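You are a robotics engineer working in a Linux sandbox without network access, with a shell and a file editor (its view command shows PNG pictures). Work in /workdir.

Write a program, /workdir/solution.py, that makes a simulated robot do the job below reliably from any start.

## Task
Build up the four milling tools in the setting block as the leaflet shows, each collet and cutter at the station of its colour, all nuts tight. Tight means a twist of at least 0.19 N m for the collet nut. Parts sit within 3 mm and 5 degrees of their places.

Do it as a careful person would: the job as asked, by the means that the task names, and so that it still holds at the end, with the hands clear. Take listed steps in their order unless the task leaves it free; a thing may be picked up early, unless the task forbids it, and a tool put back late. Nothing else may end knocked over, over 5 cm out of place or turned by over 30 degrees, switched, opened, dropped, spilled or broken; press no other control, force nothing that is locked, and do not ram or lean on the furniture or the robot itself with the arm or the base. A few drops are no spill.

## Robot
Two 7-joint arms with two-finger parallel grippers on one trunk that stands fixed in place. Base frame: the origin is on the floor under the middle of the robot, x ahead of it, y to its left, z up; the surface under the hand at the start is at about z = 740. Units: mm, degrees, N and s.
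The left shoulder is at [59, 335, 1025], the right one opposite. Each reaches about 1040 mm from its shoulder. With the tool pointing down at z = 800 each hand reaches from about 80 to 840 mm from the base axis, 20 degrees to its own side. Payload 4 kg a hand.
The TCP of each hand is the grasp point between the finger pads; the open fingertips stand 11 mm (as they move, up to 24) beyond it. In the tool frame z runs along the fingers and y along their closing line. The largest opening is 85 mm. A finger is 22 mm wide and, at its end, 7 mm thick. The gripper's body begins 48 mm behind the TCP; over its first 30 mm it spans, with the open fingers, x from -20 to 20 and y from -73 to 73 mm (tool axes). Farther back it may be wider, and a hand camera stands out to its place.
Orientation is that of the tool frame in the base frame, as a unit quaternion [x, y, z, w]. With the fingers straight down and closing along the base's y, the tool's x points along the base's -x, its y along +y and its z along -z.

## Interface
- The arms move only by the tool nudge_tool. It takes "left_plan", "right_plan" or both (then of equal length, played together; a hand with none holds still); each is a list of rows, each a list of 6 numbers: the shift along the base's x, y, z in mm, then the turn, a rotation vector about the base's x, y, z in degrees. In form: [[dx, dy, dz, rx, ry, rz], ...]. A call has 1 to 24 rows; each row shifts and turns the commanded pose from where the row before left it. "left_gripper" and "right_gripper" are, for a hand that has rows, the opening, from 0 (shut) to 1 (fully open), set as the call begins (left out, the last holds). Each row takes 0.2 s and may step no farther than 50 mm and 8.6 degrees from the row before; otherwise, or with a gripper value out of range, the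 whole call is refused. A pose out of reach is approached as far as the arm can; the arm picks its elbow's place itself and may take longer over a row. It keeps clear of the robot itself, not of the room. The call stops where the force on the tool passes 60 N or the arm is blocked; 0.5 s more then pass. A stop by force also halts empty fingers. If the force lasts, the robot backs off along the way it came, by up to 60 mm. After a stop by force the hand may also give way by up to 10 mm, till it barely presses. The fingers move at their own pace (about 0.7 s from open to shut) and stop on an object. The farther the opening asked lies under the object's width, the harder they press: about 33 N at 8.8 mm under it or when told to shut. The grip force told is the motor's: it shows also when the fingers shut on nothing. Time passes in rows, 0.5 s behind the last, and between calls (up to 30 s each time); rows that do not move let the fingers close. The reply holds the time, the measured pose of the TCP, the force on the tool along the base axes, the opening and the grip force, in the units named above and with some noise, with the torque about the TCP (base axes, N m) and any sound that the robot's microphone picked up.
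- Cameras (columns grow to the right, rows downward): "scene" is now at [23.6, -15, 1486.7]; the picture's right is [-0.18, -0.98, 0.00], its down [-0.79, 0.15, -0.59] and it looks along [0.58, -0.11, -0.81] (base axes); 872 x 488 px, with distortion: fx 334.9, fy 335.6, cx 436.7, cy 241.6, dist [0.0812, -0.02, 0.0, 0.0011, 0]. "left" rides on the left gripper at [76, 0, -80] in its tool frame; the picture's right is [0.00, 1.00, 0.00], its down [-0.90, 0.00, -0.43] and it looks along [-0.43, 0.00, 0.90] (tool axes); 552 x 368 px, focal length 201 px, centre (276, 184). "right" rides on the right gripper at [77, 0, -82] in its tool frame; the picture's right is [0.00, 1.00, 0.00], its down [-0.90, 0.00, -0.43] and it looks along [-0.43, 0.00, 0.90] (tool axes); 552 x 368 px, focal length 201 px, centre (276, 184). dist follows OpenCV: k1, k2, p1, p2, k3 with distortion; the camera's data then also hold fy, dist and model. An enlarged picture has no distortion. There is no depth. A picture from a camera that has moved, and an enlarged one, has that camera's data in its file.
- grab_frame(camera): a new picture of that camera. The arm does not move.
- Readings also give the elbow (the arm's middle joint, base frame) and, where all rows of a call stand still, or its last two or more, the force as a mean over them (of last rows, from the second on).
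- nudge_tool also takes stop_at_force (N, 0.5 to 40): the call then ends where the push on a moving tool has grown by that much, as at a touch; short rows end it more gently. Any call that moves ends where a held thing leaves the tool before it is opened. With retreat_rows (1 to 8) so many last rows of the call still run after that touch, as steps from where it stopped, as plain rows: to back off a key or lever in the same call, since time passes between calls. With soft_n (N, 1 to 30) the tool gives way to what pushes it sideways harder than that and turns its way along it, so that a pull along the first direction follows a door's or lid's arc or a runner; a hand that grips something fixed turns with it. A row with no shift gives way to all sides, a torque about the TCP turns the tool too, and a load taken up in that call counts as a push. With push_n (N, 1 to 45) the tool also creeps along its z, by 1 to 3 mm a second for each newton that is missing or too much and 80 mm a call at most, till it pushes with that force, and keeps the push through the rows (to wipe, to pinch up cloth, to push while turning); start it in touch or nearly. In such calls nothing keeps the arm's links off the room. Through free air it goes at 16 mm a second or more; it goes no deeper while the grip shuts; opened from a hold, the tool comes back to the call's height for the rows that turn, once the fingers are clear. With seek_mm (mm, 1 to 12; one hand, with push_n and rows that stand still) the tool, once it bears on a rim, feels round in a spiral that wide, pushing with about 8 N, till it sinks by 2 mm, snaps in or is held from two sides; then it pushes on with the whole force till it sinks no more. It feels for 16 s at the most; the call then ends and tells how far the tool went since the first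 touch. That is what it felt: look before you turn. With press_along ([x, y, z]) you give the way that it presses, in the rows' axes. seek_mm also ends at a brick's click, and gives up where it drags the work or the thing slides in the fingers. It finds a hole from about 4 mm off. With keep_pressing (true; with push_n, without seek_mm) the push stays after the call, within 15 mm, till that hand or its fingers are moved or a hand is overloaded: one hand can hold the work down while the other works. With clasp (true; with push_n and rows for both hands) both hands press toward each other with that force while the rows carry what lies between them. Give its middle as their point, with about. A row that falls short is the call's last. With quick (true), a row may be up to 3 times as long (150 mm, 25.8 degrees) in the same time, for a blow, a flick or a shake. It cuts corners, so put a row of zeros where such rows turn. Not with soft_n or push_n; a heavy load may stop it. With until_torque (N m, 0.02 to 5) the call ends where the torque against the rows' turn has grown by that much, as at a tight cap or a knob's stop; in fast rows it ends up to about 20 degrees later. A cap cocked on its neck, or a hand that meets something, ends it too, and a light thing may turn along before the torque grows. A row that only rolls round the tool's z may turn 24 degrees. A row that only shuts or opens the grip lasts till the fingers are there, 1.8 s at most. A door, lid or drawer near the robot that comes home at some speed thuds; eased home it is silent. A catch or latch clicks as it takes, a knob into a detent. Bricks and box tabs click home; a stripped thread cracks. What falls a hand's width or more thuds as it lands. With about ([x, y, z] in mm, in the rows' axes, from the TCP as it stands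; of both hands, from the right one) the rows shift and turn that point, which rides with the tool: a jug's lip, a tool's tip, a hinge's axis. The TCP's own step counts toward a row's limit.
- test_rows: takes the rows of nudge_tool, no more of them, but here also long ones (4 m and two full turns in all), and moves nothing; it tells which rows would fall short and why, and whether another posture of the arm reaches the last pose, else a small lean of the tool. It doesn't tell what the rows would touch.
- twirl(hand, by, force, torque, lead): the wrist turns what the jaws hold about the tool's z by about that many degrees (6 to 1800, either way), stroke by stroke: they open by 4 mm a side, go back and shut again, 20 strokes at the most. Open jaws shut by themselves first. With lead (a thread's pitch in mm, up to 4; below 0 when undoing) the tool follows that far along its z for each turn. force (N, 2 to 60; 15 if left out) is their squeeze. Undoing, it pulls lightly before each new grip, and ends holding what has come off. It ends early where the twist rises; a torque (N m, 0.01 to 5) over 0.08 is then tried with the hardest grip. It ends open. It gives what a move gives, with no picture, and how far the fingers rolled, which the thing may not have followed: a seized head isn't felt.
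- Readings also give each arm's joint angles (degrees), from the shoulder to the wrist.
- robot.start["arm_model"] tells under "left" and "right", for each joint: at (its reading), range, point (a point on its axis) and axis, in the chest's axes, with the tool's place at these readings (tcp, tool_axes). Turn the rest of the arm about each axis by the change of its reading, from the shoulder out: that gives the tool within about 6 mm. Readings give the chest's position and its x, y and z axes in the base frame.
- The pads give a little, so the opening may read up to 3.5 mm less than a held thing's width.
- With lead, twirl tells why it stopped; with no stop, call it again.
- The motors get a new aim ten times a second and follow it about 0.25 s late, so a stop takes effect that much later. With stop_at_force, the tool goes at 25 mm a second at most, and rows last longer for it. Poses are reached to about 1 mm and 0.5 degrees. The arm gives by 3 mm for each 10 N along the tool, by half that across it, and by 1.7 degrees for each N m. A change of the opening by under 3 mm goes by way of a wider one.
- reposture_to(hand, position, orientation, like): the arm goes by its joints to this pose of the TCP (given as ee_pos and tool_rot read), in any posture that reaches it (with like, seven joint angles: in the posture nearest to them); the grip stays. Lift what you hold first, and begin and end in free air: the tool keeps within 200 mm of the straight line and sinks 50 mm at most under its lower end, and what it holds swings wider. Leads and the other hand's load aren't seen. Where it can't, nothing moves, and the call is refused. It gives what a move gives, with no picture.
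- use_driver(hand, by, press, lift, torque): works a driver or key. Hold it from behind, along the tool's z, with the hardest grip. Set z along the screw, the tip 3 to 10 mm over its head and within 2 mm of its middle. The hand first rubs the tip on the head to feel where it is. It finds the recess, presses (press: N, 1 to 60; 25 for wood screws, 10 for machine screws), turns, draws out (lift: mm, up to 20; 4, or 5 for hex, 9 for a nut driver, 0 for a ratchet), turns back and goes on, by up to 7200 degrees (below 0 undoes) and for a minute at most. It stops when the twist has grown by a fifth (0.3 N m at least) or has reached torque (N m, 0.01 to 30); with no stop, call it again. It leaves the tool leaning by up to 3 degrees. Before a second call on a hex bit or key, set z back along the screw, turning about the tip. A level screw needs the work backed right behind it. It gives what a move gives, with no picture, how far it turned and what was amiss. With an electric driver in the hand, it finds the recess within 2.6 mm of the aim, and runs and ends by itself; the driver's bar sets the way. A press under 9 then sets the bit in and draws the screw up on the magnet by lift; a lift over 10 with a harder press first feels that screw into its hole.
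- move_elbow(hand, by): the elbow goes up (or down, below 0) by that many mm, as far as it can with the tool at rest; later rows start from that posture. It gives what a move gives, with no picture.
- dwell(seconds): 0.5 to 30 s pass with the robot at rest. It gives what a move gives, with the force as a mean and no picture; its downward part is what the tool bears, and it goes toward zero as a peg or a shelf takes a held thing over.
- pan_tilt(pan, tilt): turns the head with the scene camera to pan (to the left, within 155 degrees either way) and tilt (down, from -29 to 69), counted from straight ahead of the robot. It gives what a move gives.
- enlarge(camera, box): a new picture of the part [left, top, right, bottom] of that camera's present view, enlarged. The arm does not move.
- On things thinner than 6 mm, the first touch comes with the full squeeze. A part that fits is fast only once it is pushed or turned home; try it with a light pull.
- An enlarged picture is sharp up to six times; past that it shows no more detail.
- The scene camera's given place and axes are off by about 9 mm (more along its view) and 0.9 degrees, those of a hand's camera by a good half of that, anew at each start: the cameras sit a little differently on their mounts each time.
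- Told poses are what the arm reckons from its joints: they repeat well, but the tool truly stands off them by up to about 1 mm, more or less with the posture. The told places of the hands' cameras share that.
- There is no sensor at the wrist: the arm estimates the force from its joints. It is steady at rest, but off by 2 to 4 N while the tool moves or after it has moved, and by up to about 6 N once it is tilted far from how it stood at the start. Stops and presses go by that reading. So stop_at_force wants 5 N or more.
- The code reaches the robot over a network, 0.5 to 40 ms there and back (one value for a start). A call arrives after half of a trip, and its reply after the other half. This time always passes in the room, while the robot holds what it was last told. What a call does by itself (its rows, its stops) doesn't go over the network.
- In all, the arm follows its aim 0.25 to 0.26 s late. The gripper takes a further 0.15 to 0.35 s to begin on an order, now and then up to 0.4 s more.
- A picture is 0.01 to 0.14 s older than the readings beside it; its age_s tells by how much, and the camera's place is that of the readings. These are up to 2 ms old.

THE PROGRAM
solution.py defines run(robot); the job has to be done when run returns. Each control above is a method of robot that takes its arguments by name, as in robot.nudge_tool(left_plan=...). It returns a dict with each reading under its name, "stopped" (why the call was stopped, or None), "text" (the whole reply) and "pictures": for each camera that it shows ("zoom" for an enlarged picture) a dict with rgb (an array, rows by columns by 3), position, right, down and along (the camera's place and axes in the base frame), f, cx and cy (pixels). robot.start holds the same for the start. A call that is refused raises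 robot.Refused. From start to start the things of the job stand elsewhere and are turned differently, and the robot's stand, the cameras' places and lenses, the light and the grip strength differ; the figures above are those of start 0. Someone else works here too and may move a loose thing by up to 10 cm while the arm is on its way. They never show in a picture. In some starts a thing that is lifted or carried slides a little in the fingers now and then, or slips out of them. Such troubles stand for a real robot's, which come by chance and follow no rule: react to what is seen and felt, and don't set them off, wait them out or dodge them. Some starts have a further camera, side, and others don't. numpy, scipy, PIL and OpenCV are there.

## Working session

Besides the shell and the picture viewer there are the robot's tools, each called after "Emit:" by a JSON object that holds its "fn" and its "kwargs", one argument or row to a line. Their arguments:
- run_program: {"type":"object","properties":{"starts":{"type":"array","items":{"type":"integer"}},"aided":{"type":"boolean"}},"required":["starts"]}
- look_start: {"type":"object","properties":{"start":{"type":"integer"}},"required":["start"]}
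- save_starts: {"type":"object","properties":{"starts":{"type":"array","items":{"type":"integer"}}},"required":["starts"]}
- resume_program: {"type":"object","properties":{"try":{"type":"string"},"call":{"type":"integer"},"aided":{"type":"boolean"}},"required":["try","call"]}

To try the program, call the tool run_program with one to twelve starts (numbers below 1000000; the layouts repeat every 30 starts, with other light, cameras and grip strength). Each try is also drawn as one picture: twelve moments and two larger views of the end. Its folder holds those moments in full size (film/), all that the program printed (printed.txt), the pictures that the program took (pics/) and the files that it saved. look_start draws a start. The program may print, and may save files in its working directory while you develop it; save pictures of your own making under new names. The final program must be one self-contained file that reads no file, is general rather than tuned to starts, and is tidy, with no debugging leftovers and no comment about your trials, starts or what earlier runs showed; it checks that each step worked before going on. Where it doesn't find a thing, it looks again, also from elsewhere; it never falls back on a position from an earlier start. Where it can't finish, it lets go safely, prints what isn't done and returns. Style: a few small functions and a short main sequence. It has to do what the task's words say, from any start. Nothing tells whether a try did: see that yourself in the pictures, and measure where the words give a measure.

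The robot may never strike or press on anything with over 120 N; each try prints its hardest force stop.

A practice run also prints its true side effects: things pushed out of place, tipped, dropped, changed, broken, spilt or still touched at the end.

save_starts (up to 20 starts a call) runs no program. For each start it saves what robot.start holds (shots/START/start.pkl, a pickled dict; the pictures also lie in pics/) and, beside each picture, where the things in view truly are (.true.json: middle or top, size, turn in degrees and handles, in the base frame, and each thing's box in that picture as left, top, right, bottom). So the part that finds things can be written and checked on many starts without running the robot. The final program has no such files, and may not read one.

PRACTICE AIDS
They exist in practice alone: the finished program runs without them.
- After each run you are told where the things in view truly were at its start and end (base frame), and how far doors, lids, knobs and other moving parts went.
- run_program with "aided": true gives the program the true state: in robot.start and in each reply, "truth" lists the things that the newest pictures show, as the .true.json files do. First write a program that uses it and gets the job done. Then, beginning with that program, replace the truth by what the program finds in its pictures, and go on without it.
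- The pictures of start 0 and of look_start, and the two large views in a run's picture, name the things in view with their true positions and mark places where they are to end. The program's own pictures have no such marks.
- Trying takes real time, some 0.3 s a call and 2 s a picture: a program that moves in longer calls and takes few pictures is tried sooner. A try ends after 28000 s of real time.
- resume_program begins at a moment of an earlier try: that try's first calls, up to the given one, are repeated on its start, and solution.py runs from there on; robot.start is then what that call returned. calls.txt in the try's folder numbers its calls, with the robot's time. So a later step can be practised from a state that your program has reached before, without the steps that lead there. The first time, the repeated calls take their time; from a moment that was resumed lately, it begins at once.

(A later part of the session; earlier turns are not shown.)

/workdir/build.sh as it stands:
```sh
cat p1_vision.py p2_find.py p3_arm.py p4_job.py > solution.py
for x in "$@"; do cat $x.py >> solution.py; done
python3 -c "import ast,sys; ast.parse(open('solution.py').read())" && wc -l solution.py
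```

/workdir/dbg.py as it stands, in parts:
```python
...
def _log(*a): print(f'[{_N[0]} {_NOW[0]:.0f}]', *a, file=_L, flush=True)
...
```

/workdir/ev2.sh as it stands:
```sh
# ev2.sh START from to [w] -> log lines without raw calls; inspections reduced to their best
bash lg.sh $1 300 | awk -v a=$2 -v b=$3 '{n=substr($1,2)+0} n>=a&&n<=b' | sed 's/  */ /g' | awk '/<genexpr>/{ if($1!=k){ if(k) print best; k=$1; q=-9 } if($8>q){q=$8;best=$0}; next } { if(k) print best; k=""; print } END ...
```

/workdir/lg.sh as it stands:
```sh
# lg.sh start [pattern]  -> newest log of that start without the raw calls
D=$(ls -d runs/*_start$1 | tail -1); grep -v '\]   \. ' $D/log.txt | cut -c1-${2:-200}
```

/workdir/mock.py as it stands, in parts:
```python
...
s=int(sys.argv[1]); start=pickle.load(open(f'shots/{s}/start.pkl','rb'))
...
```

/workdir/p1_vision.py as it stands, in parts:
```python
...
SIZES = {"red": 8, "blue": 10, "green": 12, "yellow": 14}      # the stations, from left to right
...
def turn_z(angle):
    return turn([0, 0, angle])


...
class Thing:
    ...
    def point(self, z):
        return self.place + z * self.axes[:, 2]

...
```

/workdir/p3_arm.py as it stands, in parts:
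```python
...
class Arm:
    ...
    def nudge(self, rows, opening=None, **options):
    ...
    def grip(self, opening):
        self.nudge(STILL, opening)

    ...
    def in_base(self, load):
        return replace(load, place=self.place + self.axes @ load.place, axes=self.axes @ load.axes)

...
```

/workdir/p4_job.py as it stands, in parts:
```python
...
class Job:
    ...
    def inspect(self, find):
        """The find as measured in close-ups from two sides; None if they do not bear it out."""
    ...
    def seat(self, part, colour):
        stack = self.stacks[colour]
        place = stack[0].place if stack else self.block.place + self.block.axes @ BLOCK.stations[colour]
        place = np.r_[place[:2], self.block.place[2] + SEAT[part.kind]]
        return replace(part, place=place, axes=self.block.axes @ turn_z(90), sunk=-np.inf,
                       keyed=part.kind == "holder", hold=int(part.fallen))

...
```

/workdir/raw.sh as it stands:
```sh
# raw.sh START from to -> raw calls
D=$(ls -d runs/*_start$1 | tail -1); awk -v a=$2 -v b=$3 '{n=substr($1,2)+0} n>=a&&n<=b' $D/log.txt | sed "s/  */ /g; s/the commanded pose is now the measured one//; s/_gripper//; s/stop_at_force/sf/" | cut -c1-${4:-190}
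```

```bash
cd /workdir && cat > hooks2.py <<'E'


# ======== DEV ONLY: cutters left askew in the rack; second looks at the stations
_H = {}
_ji = Job.__init__
def _jinit(s, robot):
    _ji(s, robot); r = _H['rng'] = np.random.default_rng(int(abs(sum(robot.start['left_ee_pos']) * 10)))
    _H['a'], _H['b'], _H['c'] = r.permutation(list(SIZES))[:3]; _H['done'] = set(); _log('HOOK', _H['a'], _H['b'])
Job.__init__ = _jinit
_fp = Job.fit_part
def _fit(s, kind, colour):
    _H['now'] = kind, colour
    if colour == _H['c'] and kind in ('cutter', 'nut'):
        p = next(p for p in s.loose if p.kind == kind and p.colour in (colour, 'black'))
        _log('HOOK empty', kind, s.inspect(s.seat(p, colour)) is not None)
    _fp(s, kind, colour)
    if colour == _H['c'] and kind in ('cutter', 'collet'): _log('HOOK full', kind, s.inspect(s.stacks[colour][-1]) is not None)
Job.fit_part = _fit
_go = Job.go
def _hgo(s, arm, pose, opening=None, part=None):
    now, r = _H.get('now'), _H['rng']
    if arm.load and now[0] == 'cutter' and now[1] in (_H['a'], _H['b']) and now not in _H['done']:
        _H['done'].add(now); load, arm.load = arm.load, None; w = arm.width
        arm.nudge([[0, 0, r.uniform(14, 17.5) / 2, 0, 0, 0]] * 2)
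        v = turn_z(r.uniform(0, 360))[:, 0] * r.uniform(12, 18); _log('HOOK lean', v)
        arm.nudge([np.r_[0, 0, 0, v / 6]] * 6, about=(arm.in_base(load).point(4) - arm.place).tolist(), stop_at_force=8)
        arm.grip(w + 25); arm.nudge([[0, 0, 30, 0, 0, 0]] * 2)
        arm.load = load; arm.grip(0)
    _go(s, arm, pose, opening, part)
Job.go = _hgo
E
bash build.sh dbg; timeout 500 python3 mock.py 2 2>&1 | tail -3; bash build.sh dbg hooks2; awk 'length>120' p*.py | head
```

```text
1521 solution.py
200 calls 1497 rows
1551 solution.py
```

Emit:
{"fn": "run_program", "kwargs": {
  "starts": [131,134,135,137,138,139,150,153],
  "aided": true
}}

```text
start 131: the program ran to its end; ended at 990 s after 534 calls; force stops 0; side effects: none; picture: runs/021_start131/film.png
truly, at the start (base frame, mm): tool holder middle [718.0, 256.0, 780.0], turned 100.0 degrees; red collet middle [347.0, -507.0, 758.0], turned 77.0 degrees; twist drill middle [687.0, -390.0, 786.0], turned -113.0 degrees; tool holder middle [783.0, 76.0, 780.0], turned -114.0 degrees; blue collet middle [335.0, -389.0, 758.0], turned 139.0 degrees; end mill middle [648.0, -483.0, 786.0], turned -113.0 degrees; tool holder middle [516.0, 160.0, 780.0], turned -111.0 degrees; green collet middle [618.0, -696.0, 758.0], turned 127.0 degrees; ball mill middle [706.0, -344.0, 786.0], turned -113.0 degrees; tool holder middle [701.0, -234.0, 780.0], turned -83.0 degrees; yellow collet middle [582.0, -499.0, 758.0], turned 71.0 degrees; reamer middle [667.0, -436.0, 786.0], turned -113.0 degrees; collet nut middle [628.0, 345.0, 753.0], turned -82.0 degrees; collet nut middle [395.0, 195.0, 753.0], turned 8.0 degrees; collet nut middle [409.0, 99.0, 753.0], turned -174.0 degrees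; collet nut middle [426.0, -89.0, 753.0], turned 28.0 degrees
truly, at the end (base frame, mm): tool holder middle [580.0, -87.0, 793.0], turned 90.0 degrees; twist drill middle [580.0, -87.0, 844.0], turned -112.0 degrees; tool holder middle [580.0, -238.0, 793.0], turned -90.0 degrees; blue collet middle [580.0, -162.0, 828.0], turned 134.0 degrees; end mill middle [581.0, -162.0, 844.0], turned -114.0 degrees; tool holder middle [580.0, -162.0, 793.0], turned -89.0 degrees; green collet middle [581.0, -237.0, 828.0], turned 129.0 degrees; ball mill middle [709.0, -352.0, 802.0], turned -112.0 degrees; tool holder middle [580.0, -314.0, 793.0], turned -88.0 degrees; yellow collet middle [580.0, -314.0, 828.0], turned 83.0 degrees; reamer middle [668.0, -437.0, 786.0], turned -112.0 degrees; collet nut middle [580.0, -87.0, 843.0], turned -106.0 degrees; collet nut middle [580.0, -162.0, 843.0], turned 19.0 degrees; collet nut middle [409.0, 99.0, 753.0], turned -174.0 degrees; collet nut middle [426.0, -89.0, 753.0], turned 28.0 degrees; collet rack middle [530.0, -510.0, 748.0], turned -90.0 degrees
The green tool is not finished: the cutter could not be fitted.
The yellow tool is not finished: the cutter could not be fitted.
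The red tool is not finished: the nut did not screw down.
The blue tool is not finished: the nut did not screw down.

start 134: the program ran to its end; ended at 737 s after 416 calls; force stops 0; side effects: none; picture: runs/021_start134/film.png
truly, at the start (base frame, mm): tool holder middle [726.0, 275.0, 780.0], turned 83.0 degrees; red collet middle [565.0, -535.0, 758.0], turned -160.0 degrees; tool holder middle [820.0, -55.0, 780.0], turned 66.0 degrees; blue collet middle [491.0, -322.0, 758.0], turned 93.0 degrees; end mill middle [712.0, -510.0, 786.0], turned -112.0 degrees; tool holder middle [604.0, 337.0, 780.0], turned -55.0 degrees; green collet middle [720.0, -578.0, 758.0], turned -2.0 degrees; ball mill middle [770.0, -372.0, 786.0], turned -112.0 degrees; tool holder middle [599.0, -268.0, 780.0], turned 146.0 degrees; yellow collet middle [509.0, -448.0, 758.0], turned -24.0 degrees; reamer middle [731.0, -464.0, 786.0], turned -112.0 degrees; collet nut middle [584.0, 235.0, 753.0], turned -168.0 degrees; collet nut middle [593.0, 94.0, 753.0], turned -80.0 degrees; collet nut middle [440.0, 49.0, 753.0], turned 177.0 degrees; collet nut middle [484.0, -84.0, 753.0], turned 89.0 degrees; holder rack middle [750.0, 100.0, 751.0], turned -90.0 degrees
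truly, at the end (base frame, mm): tool holder middle [680.0, -162.0, 793.0], turned 90.0 degrees; red collet middle [680.0, -86.0, 828.0], turned -161.0 degrees; twist drill middle [745.0, -411.0, 802.0], turned -113.0 degrees; tool holder middle [680.0, -238.0, 793.0], turned 90.0 degrees; blue collet middle [680.0, -163.0, 828.0], turned 96.0 degrees; end mill middle [712.0, -510.0, 786.0], turned -113.0 degrees; tool holder middle [680.0, -86.0, 793.0], turned -90.0 degrees; green collet middle [680.0, -238.0, 828.0], turned -4.0 degrees; ball mill middle [770.0, -372.0, 786.0], turned -113.0 degrees; tool holder middle [680.0, -314.0, 793.0], turned 90.0 degrees; yellow collet middle [681.0, -314.0, 828.0], turned -26.0 degrees; reamer middle [731.0, -464.0, 786.0], turned -113.0 degrees; collet nut middle [584.0, 235.0, 753.0], turned -168.0 degrees; collet nut middle [593.0, 94.0, 753.0], turned -80.0 degrees; collet nut middle [440.0, 49.0, 753.0], turned 177.0 degrees; collet nut middle [484.0, -84.0, 753.0], turned 89.0 degrees
The red tool is not finished: the cutter could not be fitted.
The blue tool is not finished: the cutter could not be fitted.
The green tool is not finished: the cutter could not be fitted.
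The yellow tool is not finished: the cutter could not be fitted.

start 135: the program ran to its end; ended at 1009 s after 612 calls; force stops 0; side effects: none; picture: runs/021_start135/film.png
truly, at the start (base frame, mm): tool holder middle [692.0, 318.0, 780.0], turned -14.0 degrees; red collet middle [561.0, -517.0, 762.0], turned -91.0 degrees; twist drill middle [758.0, -403.0, 786.0], turned -106.0 degrees; tool holder middle [608.0, 295.0, 780.0], turned 46.0 degrees; blue collet middle [517.0, -314.0, 758.0], turned -120.0 degrees; end mill middle [730.0, -499.0, 786.0], turned -106.0 degrees; tool holder middle [719.0, -52.0, 780.0], turned -41.0 degrees; green collet middle [396.0, -513.0, 758.0], turned 47.0 degrees; ball mill middle [772.0, -355.0, 786.0], turned -106.0 degrees; tool holder middle [757.0, -245.0, 780.0], turned 87.0 degrees; yellow collet middle [403.0, -412.0, 758.0], turned -155.0 degrees; reamer middle [744.0, -451.0, 786.0], turned -106.0 degrees; collet nut middle [550.0, 192.0, 753.0], turned -95.0 degrees; collet nut middle [431.0, 166.0, 753.0], turned 133.0 degrees; collet nut middle [551.0, 105.0, 753.0], turned 134.0 degrees; collet nut middle [501.0, -57.0, 753.0], turned -22.0 degrees
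truly, at the end (base frame, mm): tool holder middle [630.0, -36.0, 793.0], turned 91.0 degrees; red collet middle [630.0, -37.0, 828.0], turned -155.0 degrees; twist drill middle [630.0, -37.0, 844.0], turned -105.0 degrees; tool holder middle [630.0, -113.0, 793.0], turned 90.0 degrees; blue collet middle [631.0, -113.0, 828.0], turned -122.0 degrees; end mill middle [722.0, -499.0, 802.0], turned -106.0 degrees; tool holder middle [630.0, -189.0, 793.0], turned -90.0 degrees; green collet middle [630.0, -189.0, 828.0], turned 37.0 degrees; ball mill middle [772.0, -355.0, 786.0], turned -106.0 degrees; tool holder middle [630.0, -264.0, 793.0], turned 91.0 degrees; yellow collet middle [630.0, -264.0, 828.0], turned -153.0 degrees; reamer middle [744.0, -451.0, 786.0], turned -106.0 degrees; collet nut middle [630.0, -36.0, 843.0], turned -95.0 degrees; collet nut middle [431.0, 166.0, 753.0], turned 133.0 degrees; collet nut middle [551.0, 105.0, 753.0], turned 134.0 degrees; collet nut middle [499.0, -50.0, 753.0], turned -27.0 degrees
The blue tool is not finished: the cutter could not be fitted.
The green tool is not finished: the cutter could not be fitted.
The yellow tool is not finished: the cutter could not be fitted.
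The red tool is not finished: the nut did not screw down.

start 137: the program ran to its end; ended at 783 s after 436 calls; force stops 0; side effects: none; picture: runs/021_start137/film.png
truly, at the start (base frame, mm): tool holder middle [708.0, 249.0, 780.0], turned -16.0 degrees; red collet middle [430.0, -479.0, 758.0], turned 111.0 degrees; twist drill middle [696.0, -545.0, 786.0], turned -101.0 degrees; tool holder middle [850.0, 148.0, 780.0], turned 80.0 degrees; blue collet middle [495.0, -440.0, 758.0], turned -175.0 degrees; end mill middle [676.0, -644.0, 786.0], turned -101.0 degrees; tool holder middle [448.0, -220.0, 780.0], turned -124.0 degrees; green collet middle [390.0, -580.0, 758.0], turned -146.0 degrees; ball mill middle [705.0, -496.0, 786.0], turned -101.0 degrees; tool holder middle [753.0, -95.0, 780.0], turned -5.0 degrees; yellow collet middle [575.0, -554.0, 762.0], turned -91.0 degrees; reamer middle [686.0, -594.0, 786.0], turned -101.0 degrees; collet nut middle [628.0, 188.0, 753.0], turned -164.0 degrees; collet nut middle [563.0, 92.0, 753.0], turned 4.0 degrees; collet nut middle [423.0, -51.0, 753.0], turned -163.0 degrees; collet nut middle [502.0, 21.0, 753.0], turned 172.0 degrees
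truly, at the end (base frame, mm): tool holder middle [630.0, -137.0, 793.0], turned -90.0 degrees; red collet middle [630.0, -136.0, 828.0], turned 110.0 degrees; twist drill middle [630.0, -137.0, 844.0], turned -100.0 degrees; tool holder middle [630.0, -213.0, 793.0], turned 90.0 degrees; blue collet middle [631.0, -213.0, 828.0], turned -173.0 degrees; end mill middle [678.0, -637.0, 801.0], turned -101.0 degrees; tool holder middle [630.0, -364.0, 793.0], turned -90.0 degrees; green collet middle [631.0, -289.0, 828.0], turned -144.0 degrees; ball mill middle [705.0, -496.0, 786.0], turned -101.0 degrees; tool holder middle [630.0, -288.0, 793.0], turned -90.0 degrees; yellow collet middle [630.0, -363.0, 828.0], turned -93.0 degrees; reamer middle [686.0, -595.0, 786.0], turned -102.0 degrees; collet nut middle [630.0, -137.0, 843.0], turned -164.0 degrees; collet nut middle [563.0, 92.0, 753.0], turned 4.0 degrees; collet nut middle [423.0, -51.0, 753.0], turned -163.0 degrees; collet nut middle [502.0, 21.0, 753.0], turned 172.0 degrees
The blue tool is not finished: the cutter could not be fitted.
The green tool is not finished: the cutter could not be fitted.
The yellow tool is not finished: the cutter could not be fitted.
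The red tool is not finished: the nut did not screw down.

start 138: the program ran to its end; ended at 1132 s after 802 calls; force stops 0; side effects: none; picture: runs/021_start138/film.png
truly, at the start (base frame, mm): tool holder middle [411.0, 97.0, 780.0], turned 150.0 degrees; red collet middle [399.0, -516.0, 758.0], turned -30.0 degrees; twist drill middle [716.0, -616.0, 786.0], turned -80.0 degrees; tool holder middle [756.0, 129.0, 780.0], turned 121.0 degrees; blue collet middle [506.0, -411.0, 758.0], turned 93.0 degrees; end mill middle [732.0, -714.0, 786.0], turned -80.0 degrees; tool holder middle [544.0, -297.0, 780.0], turned 163.0 degrees; green collet middle [480.0, -639.0, 758.0], turned -4.0 degrees; ball mill middle [707.0, -566.0, 786.0], turned -80.0 degrees; tool holder middle [742.0, -252.0, 780.0], turned 164.0 degrees; yellow collet middle [484.0, -568.0, 758.0], turned -11.0 degrees; reamer middle [724.0, -665.0, 786.0], turned -80.0 degrees; collet nut middle [424.0, 13.0, 753.0], turned 125.0 degrees; collet nut middle [429.0, -68.0, 753.0], turned -161.0 degrees; collet nut middle [510.0, -32.0, 753.0], turned -87.0 degrees; collet nut middle [510.0, -183.0, 753.0], turned 165.0 degrees
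truly, at the end (base frame, mm): tool holder middle [630.0, -263.0, 793.0], turned 90.0 degrees; red collet middle [630.0, -186.0, 828.0], turned -32.0 degrees; twist drill middle [716.0, -615.0, 786.0], turned -80.0 degrees; tool holder middle [630.0, -187.0, 793.0], turned 89.0 degrees; blue collet middle [631.0, -263.0, 828.0], turned 96.0 degrees; end mill middle [727.0, -718.0, 801.0], turned -81.0 degrees; tool holder middle [630.0, -414.0, 793.0], turned 90.0 degrees; green collet middle [631.0, -338.0, 828.0], turned -5.0 degrees; ball mill middle [707.0, -566.0, 786.0], turned -80.0 degrees; tool holder middle [630.0, -338.0, 793.0], turned 90.0 degrees; yellow collet middle [630.0, -414.0, 828.0], turned -12.0 degrees; reamer middle [630.0, -414.0, 844.0], turned -81.0 degrees; collet nut middle [630.0, -414.0, 838.0], turned -57.0 degrees; collet nut middle [429.0, -68.0, 753.0], turned -161.0 degrees; collet nut middle [510.0, -32.0, 753.0], turned -87.0 degrees; collet nut middle [510.0, -183.0, 753.0], turned 165.0 degrees
The red tool is not finished: the cutter could not be fitted.
The blue tool is not finished: the cutter could not be fitted.
The green tool is not finished: the cutter could not be fitted.

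start 139: the program ran to its end; ended at 1321 s after 624 calls; force stops 0; side effects: none; picture: runs/021_start139/film.png
truly, at the start (base frame, mm): tool holder middle [595.0, 220.0, 780.0], turned -12.0 degrees; red collet middle [400.0, -575.0, 758.0], turned -112.0 degrees; twist drill middle [689.0, -496.0, 786.0], turned -101.0 degrees; tool holder middle [707.0, -302.0, 780.0], turned -52.0 degrees; blue collet middle [452.0, -480.0, 758.0], turned -125.0 degrees; end mill middle [669.0, -594.0, 786.0], turned -101.0 degrees; tool holder middle [595.0, -16.0, 780.0], turned 53.0 degrees; green collet middle [421.0, -666.0, 758.0], turned -41.0 degrees; ball mill middle [699.0, -447.0, 786.0], turned -101.0 degrees; tool holder middle [458.0, -271.0, 780.0], turned -109.0 degrees; yellow collet middle [516.0, -449.0, 758.0], turned -4.0 degrees; reamer middle [679.0, -545.0, 786.0], turned -101.0 degrees; collet nut middle [488.0, 195.0, 753.0], turned -99.0 degrees; collet nut middle [358.0, -5.0, 753.0], turned 73.0 degrees; collet nut middle [528.0, 72.0, 753.0], turned 159.0 degrees; collet nut middle [465.0, -66.0, 753.0], turned -53.0 degrees
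truly, at the end (base frame, mm): tool holder middle [630.0, -136.0, 793.0], turned -91.0 degrees; twist drill middle [630.0, -136.0, 844.0], turned -96.0 degrees; tool holder middle [630.0, -364.0, 793.0], turned -90.0 degrees; end mill middle [629.0, -212.0, 844.0], turned -103.0 degrees; tool holder middle [630.0, -212.0, 793.0], turned 92.0 degrees; ball mill middle [631.0, -289.0, 844.0], turned -101.0 degrees; tool holder middle [630.0, -288.0, 793.0], turned -89.0 degrees; yellow collet middle [630.0, -364.0, 828.0], turned -8.0 degrees; reamer middle [630.0, -364.0, 844.0], turned -102.0 degrees; collet nut middle [630.0, -136.0, 838.0], turned 5.0 degrees; collet nut middle [630.0, -288.0, 838.0], turned -137.0 degrees; collet nut middle [630.0, -212.0, 838.0], turned -20.0 degrees; collet nut middle [630.0, -364.0, 838.0], turned 127.0 degrees; collet rack middle [580.0, -560.0, 748.0], turned -90.0 degrees; shank rack middle [682.0, -520.0, 754.0], turned -102.0 degrees

start 150: the program ran to its end; ended at 1361 s after 640 calls; force stops 0; side effects: none; picture: runs/021_start150/film.png
truly, at the start (base frame, mm): tool holder middle [440.0, -25.0, 780.0], turned -12.0 degrees; red collet middle [500.0, -318.0, 758.0], turned 28.0 degrees; twist drill middle [744.0, -313.0, 786.0], turned -103.0 degrees; tool holder middle [786.0, -18.0, 780.0], turned 33.0 degrees; blue collet middle [526.0, -168.0, 758.0], turned 2.0 degrees; tool holder middle [710.0, -148.0, 780.0], turned 56.0 degrees; green collet middle [456.0, -463.0, 758.0], turned -40.0 degrees; ball mill middle [755.0, -264.0, 786.0], turned -103.0 degrees; tool holder middle [778.0, 106.0, 780.0], turned -108.0 degrees; yellow collet middle [658.0, -371.0, 758.0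], turned 157.0 degrees; reamer middle [733.0, -362.0, 786.0], turned -103.0 degrees; collet nut middle [580.0, 365.0, 753.0], turned 0.0 degrees; collet nut middle [552.0, 148.0, 753.0], turned 175.0 degrees; collet nut middle [476.0, 220.0, 753.0], turned -127.0 degrees; collet nut middle [421.0, 117.0, 753.0], turned -80.0 degrees; collet rack middle [620.0, -397.0, 748.0], turned -93.0 degrees
truly, at the end (base frame, mm): tool holder middle [630.0, -138.0, 793.0], turned -89.0 degrees; twist drill middle [631.0, 14.0, 844.0], turned -57.0 degrees; tool holder middle [630.0, -62.0, 793.0], turned 91.0 degrees; blue collet middle [630.0, -61.0, 828.0], turned -1.0 degrees; end mill middle [722.0, -403.0, 786.0], turned -102.0 degrees; tool holder middle [630.0, -214.0, 793.0], turned 91.0 degrees; ball mill middle [629.0, -138.0, 844.0], turned -100.0 degrees; tool holder middle [630.0, 14.0, 793.0], turned -91.0 degrees; yellow collet middle [630.0, -214.0, 828.0], turned -130.0 degrees; reamer middle [630.0, -214.0, 844.0], turned -103.0 degrees; collet nut middle [630.0, 14.0, 838.0], turned 110.0 degrees; collet nut middle [630.0, -214.0, 838.0], turned -2.0 degrees; collet nut middle [630.0, -138.0, 838.0], turned 31.0 degrees; collet nut middle [421.0, 117.0, 753.0], turned -80.0 degrees; collet rack middle [620.0, -397.0, 748.0], turned -93.0 degrees
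The blue tool is not finished: the cutter could not be fitted.

start 153: the program ran to its end; ended at 1193 s after 531 calls; force stops 0; side effects: none; picture: runs/021_start153/film.png
truly, at the start (base frame, mm): tool holder middle [654.0, -57.0, 780.0], turned 6.0 degrees; red collet middle [509.0, -579.0, 758.0], turned -157.0 degrees; tool holder middle [558.0, -299.0, 780.0], turned 114.0 degrees; blue collet middle [549.0, -457.0, 758.0], turned -132.0 degrees; end mill middle [847.0, -647.0, 786.0], turned -58.0 degrees; tool holder middle [761.0, -326.0, 780.0], turned -152.0 degrees; green collet middle [558.0, -620.0, 758.0], turned -10.0 degrees; ball mill middle [767.0, -520.0, 786.0], turned -58.0 degrees; tool holder middle [638.0, 217.0, 780.0], turned 170.0 degrees; yellow collet middle [444.0, -405.0, 758.0], turned -83.0 degrees; reamer middle [820.0, -605.0, 786.0], turned -58.0 degrees; collet nut middle [456.0, 161.0, 753.0], turned 113.0 degrees; collet nut middle [543.0, -9.0, 753.0], turned -103.0 degrees; collet nut middle [570.0, 115.0, 753.0], turned -146.0 degrees; collet nut middle [557.0, -221.0, 753.0], turned 39.0 degrees; holder rack middle [750.0, 50.0, 751.0], turned -90.0 degrees
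truly, at the end (base frame, mm): tool holder middle [680.0, -212.0, 793.0], turned 90.0 degrees; red collet middle [680.0, -136.0, 828.0], turned -157.0 degrees; twist drill middle [680.0, -136.0, 844.0], turned -53.0 degrees; tool holder middle [680.0, -288.0, 793.0], turned 91.0 degrees; blue collet middle [680.0, -212.0, 828.0], turned -130.0 degrees; end mill middle [680.0, -212.0, 844.0], turned -79.0 degrees; tool holder middle [680.0, -364.0, 793.0], turned -90.0 degrees; green collet middle [680.0, -288.0, 828.0], turned -15.0 degrees; ball mill middle [680.0, -288.0, 844.0], turned -79.0 degrees; tool holder middle [680.0, -136.0, 793.0], turned 92.0 degrees; yellow collet middle [680.0, -364.0, 828.0], turned -79.0 degrees; reamer middle [680.0, -364.0, 844.0], turned -59.0 degrees; collet nut middle [680.0, -136.0, 838.0], turned -82.0 degrees; collet nut middle [680.0, -288.0, 838.0], turned -1.0 degrees; collet nut middle [680.0, -212.0, 838.0], turned 34.0 degrees; collet nut middle [680.0, -364.0, 838.0], turned 175.0 degrees
```

```bash
cd /workdir; for s in 131 134 138 150; do echo == $s; grep -n "HOOK\|^.\{0,12\} X t\|notyet\|END" runs/021_start$s/log.txt | sed 's/^[0-9]*://' | cut -c1-130 | uniq -f2 -c | head -14; done
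```

```text
== 131
      1 [0 0] HOOK blue green
      1 [239 335] HOOK full collet True
      1 [266 378] HOOK lean [14.7 -6.6  0. ]
      1 [270 384] X transfer the cutter slipped out of the fingers
      1 [311 440] HOOK lean [12.9  5.1  0. ]
      1 [315 446] X transfer the cutter slipped out of the fingers
     11 [334 471] X transfer the right arm did not get to its place (None)
      1 [372 586] HOOK empty cutter False
     12 [375 593] X transfer the right arm did not get to its place (None)
      1 [420 706] X transfer the nut slipped out of the fingers
      1 [459 779] X tighten the nut did not screw down
      6 [462 790] X transfer the right arm did not get to its place (None)
      1 [481 857] X transfer the nut is not where it was
      4 [497 888] X transfer the right arm did not get to its place (None)
== 134
      1 [0 0] HOOK green red
      1 [225 302] HOOK full collet True
      1 [233 314] HOOK lean [-12.9 -12.5   0. ]
      1 [237 319] X transfer the cutter slipped out of the fingers
     35 [256 348] X transfer the right arm did not get to its place (None)
      1 [375 639] HOOK empty cutter False
     12 [378 645] X transfer the right arm did not get to its place (None)
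      1 [416 736] END real 1130 cpu 184 MB 379
== 138
      1 [0 0] HOOK red blue
      1 [230 309] HOOK full collet True
      1 [238 320] HOOK lean [10.4 -6.6  0. ]
      1 [242 325] X transfer the cutter slipped out of the fingers
     15 [261 351] X transfer the right arm did not get to its place (None)
      1 [335 491] X transfer the cutter is out of reach
      3 [351 510] X transfer the right arm did not get to its place (None)
      1 [374 520] X transfer the cutter is out of reach
      1 [401 562] HOOK lean [  5.1 -13.5   0. ]
      1 [405 567] X transfer the cutter slipped out of the fingers
     14 [424 591] X transfer the right arm did not get to its place (None)
      1 [481 692] HOOK empty cutter False
      4 [484 699] X transfer the right arm did not get to its place (None)
      1 [520 718] X transfer the cutter is out of reach
== 150
      1 [0 0] HOOK red yellow
      1 [125 154] X transfer the holder is not where it was
      1 [145 201] X transfer the holder slipped out of the fingers
      1 [176 282] notyet holder green
      1 [249 396] HOOK full collet True
      1 [292 463] HOOK lean [-13.1   4.6   0. ]
      1 [296 469] X transfer the cutter slipped out of the fingers
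      4 [315 498] X transfer the right arm did not get to its place (None)
      1 [366 579] HOOK empty cutter False
     17 [369 586] X transfer the right arm did not get to its place (None)
      1 [423 723] X transfer the right arm did not get to its place (out of reach)
      1 [451 766] HOOK lean [-13.   -9.5   0. ]
      1 [455 771] X transfer the cutter slipped out of the fingers
      1 [640 1360] END real 2087 cpu 308 MB 363
```

```bash
cd /workdir && bash raw.sh 134 249 266 215 | grep -v genexpr; bash raw.sh 150 308 322 215| grep -v genexpr
```

```text
[249 325] S cutter red 61 0.81@746,-411 0.23@970,-246L92 0.20@792,-433L165
[250 332] . nudge r 6 [ 104.3 -146. 34.8] {'right': 1.0} -> [ 637.6 -459.7 996. ] F [0.4 2.1 1.4] w 84.8 J [-29 33 -28 76 17 59 -5] 
[252 335] . nudge r 6 [-104.4 146.5 -36.2] {'right': 1.0} -> [ 531.7 -313.2 960.4] F [2.3 1.5 0.9] w 84.8 J [ 59 16 63 134 54 -9 -67] 
[254 335] PLAN cutter red right [ 737. -405.5 837.7 -20. 24. 0. ] [677.7 -86.7 881.2 0. 11.8 0. ] seat
[255 346] . nudge r 8 [188. -76.3 -81. ] {'right': 0.26} -> [ 720.5 -390.1 878.9] F [ 0.5 1.2 -0.8] w 21.5 J [-11 43 -16 81 32 37 -40] 
[256 348] . nudge r 8 [0. 0. 0.] -> [ 720.2 -390.2 879. ] F [ 0.8 1.7 -0.9] w 21.5 J [-11 43 -16 81 32 37 -41] 
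[256 348] X transfer the right arm did not get to its place (None)
[257 348] PLAN cutter red right [ 738.7 -403.5 837.7 -60. 24. 0. ] [677.9 -86.7 881.2 0. 10.5 0. ] seat
[258 354] . nudge r 9 [1.7 2. 0.8] {'right': 0.26} -> [ 722.8 -386.8 879.6] F [1.8 1.3 0.4] w 21.5 J [ 5 49 0 66 25 56 -77] 
[259 356] . nudge r 8 [0. 0. 0.] -> [ 722.9 -387.1 880.1] F [2.4 1.5 0.6] w 21.5 J [ 5 49 0 66 25 56 -77] 
[259 356] X transfer the right arm did not get to its place (None)
[260 356] PLAN cutter red right [ 739. -406.5 838.4 80. 0. -10. ] [678.7 -87.8 881.3 50. 8.6 0. ] seat
[261 365] . nudge r 24 [-6.9 -1.8 0.3] {'right': 0.26} -> [ 714.8 -390.2 880.4] F [-0.3 2.1 0.2] w 21.5 J [-23 55 -43 63 41 64 61] 
[262 366] . nudge r 2 [ 0. 0. -4.] {'right': 0.26} -> [ 715.3 -389.8 875.8] F [0.5 1.7 0.3] w 21.5 J [-23 55 -43 63 41 64 61] 
[263 368] . nudge r 8 [0. 0. 0.] -> [ 715.3 -389.8 876. ] F [0.3 2.1 0.1] w 21.5 J [-23 55 -43 63 41 64 61] 
[263 368] X transfer the right arm did not get to its place (None)
[264 368] PLAN cutter red right [ 739.3 -403.2 837.7 110. -24. 0. ] [678. -85.8 881.2 150. -11.2 0. ] seat
[265 375] . nudge r 11 [7.5 2. 3. ] {'right': 0.26} -> [ 722.7 -388.1 878.8] F [1.2 1.3 0.6] w 21.5 J [ -9 57 -36 59 56 75 79] 
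[266 377] . nudge r 8 [0. 0. 0.] -> [ 722.7 -388. 878.8] F [1.4 1.1 0.5] w 21.5 J [ -9 57 -36 59 56 75 79] 
[266 377] X transfer the right arm did not get to its place (None)
[308 475] S cutter red 61 0.78@751,-308 0.37@794,-324L174 0.24@763,-315L-6
[309 482] . nudge r 8 [ 127.4 -132.6 35.3] {'right': 1.0} -> [ 675.1 -368.5 997.1] F [-0.5 0. -1.6] w 85.3 J [-19 36 -27 70 18 61 -6] 
[311 486] . nudge r 8 [-126.9 129.5 -36.7] {'right': 1.0} -> [ 547.6 -239.3 960.6] F [-0.3 -0.6 -0.4] w 85.3 J [ 61 18 56 130 56 -9 -69] 
[313 486] PLAN cutter red right [ 747. -298.7 839.9 -20. 16. -10. ] [627.4 14.3 881. 10. 15.7 0. ] seat
[314 496] . nudge r 11 [206.9 -35.1 -79.9] {'right': 0.26} -> [ 754.7 -275. 881.2] F [-1.3 1.2 -1.7] w 22.1 J [ 9 55 -6 51 24 66 -39] 
[315 498] . nudge r 8 [0. 0. 0.] -> [ 754.6 -275. 881.2] F [-0.9 -0.2 0. ] w 22.1 J [ 9 55 -6 51 24 66 -39] 
[315 498] X transfer the right arm did not get to its place (None)
[316 498] PLAN cutter red right [ 748.2 -302.2 840.3 60. 8. 0. ] [628.4 12. 880.8 60. 19.7 0. ] seat
[317 506] . nudge r 17 [ -1.4 -10.7 0.1] {'right': 0.26} -> [ 754.3 -285.9 881.3] F [-0.5 0.1 -0.3] w 22.1 J [ -8 63 -32 38 22 78 49] 
[318 508] . nudge r 8 [0. 0. 0.] -> [ 754.3 -285.9 881.5] F [-1.6 -0.7 -0.2] w 22.1 J [ -8 63 -32 38 22 78 49] 
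[318 508] X transfer the right arm did not get to its place (None)
[319 508] . test r short: row 1 (row 1: joint 4 at its end (1 is at the shoulder); short by 3.0 mm and 4.0 degrees; a
[320 508] PLAN cutter red right [ 747.1 -300. 840.2 20. 8. -10. ] [627.8 13.4 881.1 30. 15.6 0. ] seat
[321 515] . nudge r 11 [-3.7 9.2 -0.8] {'right': 0.26} -> [ 750.1 -276.8 879.9] F [-1.1 0.1 0.3] w 22.1 J [ 0 55 -19 53 26 65 0] 
[322 517] . nudge r 8 [0. 0. 0.] -> [ 750.3 -276.8 880.1] F [-1.4 -0.8 -0.2] w 22.1 J [ 0 54 -19 53 26 65 0] 
[322 517] X transfer the right arm did not get to its place (None)
```

```bash
cd /workdir && grep -c "nudge . 8 \[0. 0. 0.\]" runs/01[789]_*/log.txt runs/020_*/log.txt | grep -v ":0"; for s in 139 153; do echo == $s; n=$(grep -m1 "HOOK lean" runs/021_start$s/log.txt | cut -c2-4); bash ev2.sh $s $n $((n+110)) 150 | grep -v "gap\|check_station" | head -36; done; grep -h "HOOK empty\|HOOK full" runs/021_*/log.txt | cut -d']' -f2 | sort | uniq -c
```

```text
runs/017_start70/log.txt:1
runs/019_start13/log.txt:2
== 139
[327 502] HOOK lean [-4.8 17. 0. ]
[331 513] X transfer the cutter slipped out of the fingers
[343 518] S cutter green 61 0.45@699,-448 0.20@832,-304L88 0.18@877,-462L104
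[347 524] M 63 <genexpr> cutter q 0.60 p 0.16 moved [-0.7 0.3 0.7] at [ 698.8 -447.2 744.4] err [ 0.8 -0.2 0.4] tilt 0.0/0
[348 524] PLAN cutter green right [ 698.8 -447.2 823.8 -20. 0. 0. ] [ 630.4 -287.1 881.4 -20. 0. 0. ] seat
[350 528] M 64 sight cutter q 0.61 p 0.69 moved [-0.9 0.6 0.1] at [ 697.9 -446.6 744.5] err [-0.1 0.4 0.5] tilt 0.0/0
[356 539] M 65 check_load cutter q 0.59 p 0.60 moved [-0.8 0.1 -1.3] at [ 630. -286.8 878. ] err [-1.1 1.5 0. ] tilt 0.3/0
[356 539] LOAD 1.56 1.56 slid [-0.9 0. -0.3] swung 0
[363 548] M 67 seated cutter q 0.36 p 0.96 moved [ 0.7 -0.1 -0.3] at [ 630.8 -287.2 801.7] err [-0.5 0.7 -0.3] tilt 0.5/0
[363 548] DONE cutter green
[364 548] PLAN cutter yellow right [ 678.2 -545.8 823.2 10. 8. 0. ] [ 629.2 -363.4 881.3 10. 8. 0. ] seat
[366 553] M 68 sight cutter q 0.70 p 0.73 moved [-1. 0.9 0.1] at [ 678.5 -544.7 743.9] err [-0.5 0.3 -0.1] tilt 0.0/0
[372 560] HOOK lean [ -5.7 -14.7 0. ]
[376 565] X transfer the cutter slipped out of the fingers
[388 569] S cutter yellow 61 0.28@679,-546 0.07@885,-258 0.06@676,-540L-90
[392 576] M 69 <genexpr> cutter q 0.15 p 0.08 moved [ 0.6 0.7 -0.2] at [ 679.4 -545.2 743.8] err [ 7.4 -4.2 -16.2] tilt 0.0/12
== 153
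[237 324] HOOK lean [-11.1 4.7 0. ]
[241 329] X transfer the cutter slipped out of the fingers
[253 334] S cutter red 61 0.76@796,-565 0.26@924,-293L84 0.20@911,-142L75
[254 334] PLAN cutter red right [ 792.3 -564.7 822.5 0. 24. 0. ] [ 676.9 -136. 880.6 0. 24. 0. ] seat
[256 346] X transfer the right arm did not get to its place (None)
[260 346] PLAN cutter red right [ 793.2 -562.2 822.5 -40. 24. 0. ] [ 677. -135.4 880.6 -10. 24. 0. ] seat
[262 353] X transfer the right arm did not get to its place (None)
[276 353] PLAN cutter red right [ 792.3 -564.7 822.5 0. 24. 0. ] [ 677.1 -137.3 880.6 20. 24. 0. ] seat
[278 359] X transfer the right arm did not get to its place (None)
[293 359] X plan the cutter is out of reach
[293 359] X transfer the cutter is out of reach
[305 368] S cutter red 61 0.80@796,-564 0.27@924,-292L84 0.18@898,-298L87
[306 368] PLAN cutter red right [ 793.5 -560.1 821.8 120. -32. 0. ] [ 678.2 -131.7 880. 120. -32. 0. ] seat
[309 383] X transfer the right arm did not get to its place (None)
[313 406] PLAN cutter red right [ 793.5 -560.1 821.8 120. -32. 0. ] [ 678.2 -131.7 880. 120. -32. 0. ] seat
[315 411] M 34 sight cutter q 0.63 p 0.83 moved [-1.5 1.2 -0. ] at [ 794.5 -563.3 743.8] err [ 1.5 -0.3 -0.2] tilt 0.0/0
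[321 422] M 35 check_load cutter q 0.65 p 0.68 moved [0.1 0.3 0.5] at [ 681.6 -136.3 879.7] err [ 0.4 -0.3 -0.3] tilt 0.2/0
[321 422] LOAD 1.07 1.07 slid [-0.5 -0. 0.5] swung 0
[329 432] DONE cutter red
[333 438] M 38 <genexpr> cutter q 0.13 p 0.52 moved [ 0.6 -2.9 0. ] at [ 682. -214.4 802. ] err [-165. 432.6 58. ] tilt 0.0/0
[333 438] HOOK empty cutter False
[334 438] PLAN cutter blue right [ 847.4 -645.4 821.1 140. -40. 0. ] [ 678.3 -206.2 879.2 120. -40. 0. ] seat
[337 447] M 39 sight cutter q 0.73 p 0.71 moved [-4.3 2.4 0.3] at [ 847.7 -646.8 744.1] err [0.7 0.2 0.1] tilt 0.0/0
[343 458] M 40 check_load cutter q 0.71 p 0.79 moved [ 0.1 -0.2 -0. ] at [ 681.3 -212. 879.2] err [ 1.6 -1.6 0.2] tilt 0.9/0
[343 458] LOAD 1.86 1.86 slid [-1.9 0. -0.1] swung 1
      6  HOOK empty cutter False
      2  HOOK empty cutter True
      5  HOOK empty nut False
      8  HOOK full collet True
      5  HOOK full cutter True
```

```bash
cd /workdir; grep -B1 "HOOK empty cutter\|HOOK full cutter\|HOOK empty nut" runs/021_*/log.txt | grep -v "^--" | paste - - | sed 's/runs.021_start//g; s/.log.txt//g; s/  */ /g' | awk '{print $1,$4,$6,$7,$8,$9,$10,$(NF-2),$(NF-1),$NF}'; for s in 131 134 135 137 138 139 150 153; do grep -A400 "HOOK lean" runs/021_start$s/log.txt | grep -v '\]   \. ' | bash -c "sed 's/  */ /g'" | awk -v s=$s '/HOOK lean/{n=0} / S cutter/{if(n++<3) print s,$0}' | cut -c1-120; done
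```

```text
131-[372 73 cutter q 0.33 p 0.04 empty cutter False
134-[375 49 cutter q 0.22 p 0.87 empty cutter False
135-[410 67 cutter q 0.18 p 0.98 empty cutter False
135-[432 72 cutter q 0.58 p 0.98 full cutter True
135-[584 89 nut q 0.26 p 0.22 empty nut False
137-[235 33 cutter q 0.34 p 0.76 empty cutter True
137-[258 38 cutter q 0.46 p 0.88 full cutter True
137-[407 55 nut q 0.39 p 0.37 empty nut False
138-[481 66 cutter q 0.30 p 0.06 empty cutter False
138-[771 160 cutter q 0.62 p 0.86 full cutter True
138-[775 161 nut q 0.40 p 0.19 empty nut False
139-[279 52 cutter q 0.33 p 0.62 empty cutter True
139-[299 57 cutter q 0.43 p 0.90 full cutter True
139-[493 89 nut q 0.24 p 0.40 empty nut False
150-[366 72 cutter q 0.19 p 0.49 empty cutter False
153-[333 38 cutter q 0.13 p 0.52 empty cutter False
153-[354 43 cutter q 0.56 p 0.92 full cutter True
153-[453 74 nut q 0.17 p 0.21 empty nut False
131 [282 388] S cutter blue 61 0.54@647,-491 0.23@701,-354 0.21@842,-160L76
131 [327 450] S cutter green 61 0.57@711,-352 0.16@729,-357L-29 0.13@816,-252L74
134 [249 325] S cutter red 61 0.81@746,-411 0.23@970,-246L92 0.20@792,-433L165
135 [456 614] S cutter blue 61 0.49@725,-502 0.18@863,-186L-89 0.18@890,-179L75
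137 [283 379] S cutter blue 61 0.63@681,-641 0.35@839,-436 0.34@703,-504
138 [254 331] S cutter red 61 0.62@717,-624 0.34@759,-653L135 0.33@739,-640L135
138 [347 496] S cutter blue 61 0.81@734,-715 0.33@878,-322L76 0.28@871,-354L-102
138 [387 531] S cutter blue 61 0.80@733,-714 0.34@877,-322L76 0.28@853,-339L-106
138 [417 571] S cutter blue 61 0.60@731,-720 0.54@626,-479 0.31@853,-340L-104
138 [532 726] S cutter yellow 61 0.67@726,-666 0.29@773,-766L-58 0.21@749,-744
138 [573 766] S cutter yellow 61 0.45@726,-665 0.32@791,-803L-61 0.30@768,-764L-60
139 [343 518] S cutter green 61 0.45@699,-448 0.20@832,-304L88 0.18@877,-462L104
139 [388 569] S cutter yellow 61 0.28@679,-546 0.07@885,-258 0.06@676,-540L-90
139 [467 624] S cutter yellow 61 0.73@674,-546 0.18@893,-508L90 0.16@699,-592L107
150 [308 475] S cutter red 61 0.78@751,-308 0.37@794,-324L174 0.24@763,-315L-6
150 [467 776] S cutter yellow 61 0.21@722,-409 0.19@737,-358 0.17@765,-446L-45
150 [542 829] S cutter yellow 61 0.65@733,-351 0.24@716,-409 0.19@743,-394L-104
153 [253 334] S cutter red 61 0.76@796,-565 0.26@924,-293L84 0.20@911,-142L75
153 [305 368] S cutter red 61 0.80@796,-564 0.27@924,-292L84 0.18@898,-298L87
153 [378 498] S cutter green 61 0.81@776,-527 0.32@796,-539L151 0.31@818,-552L150
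```

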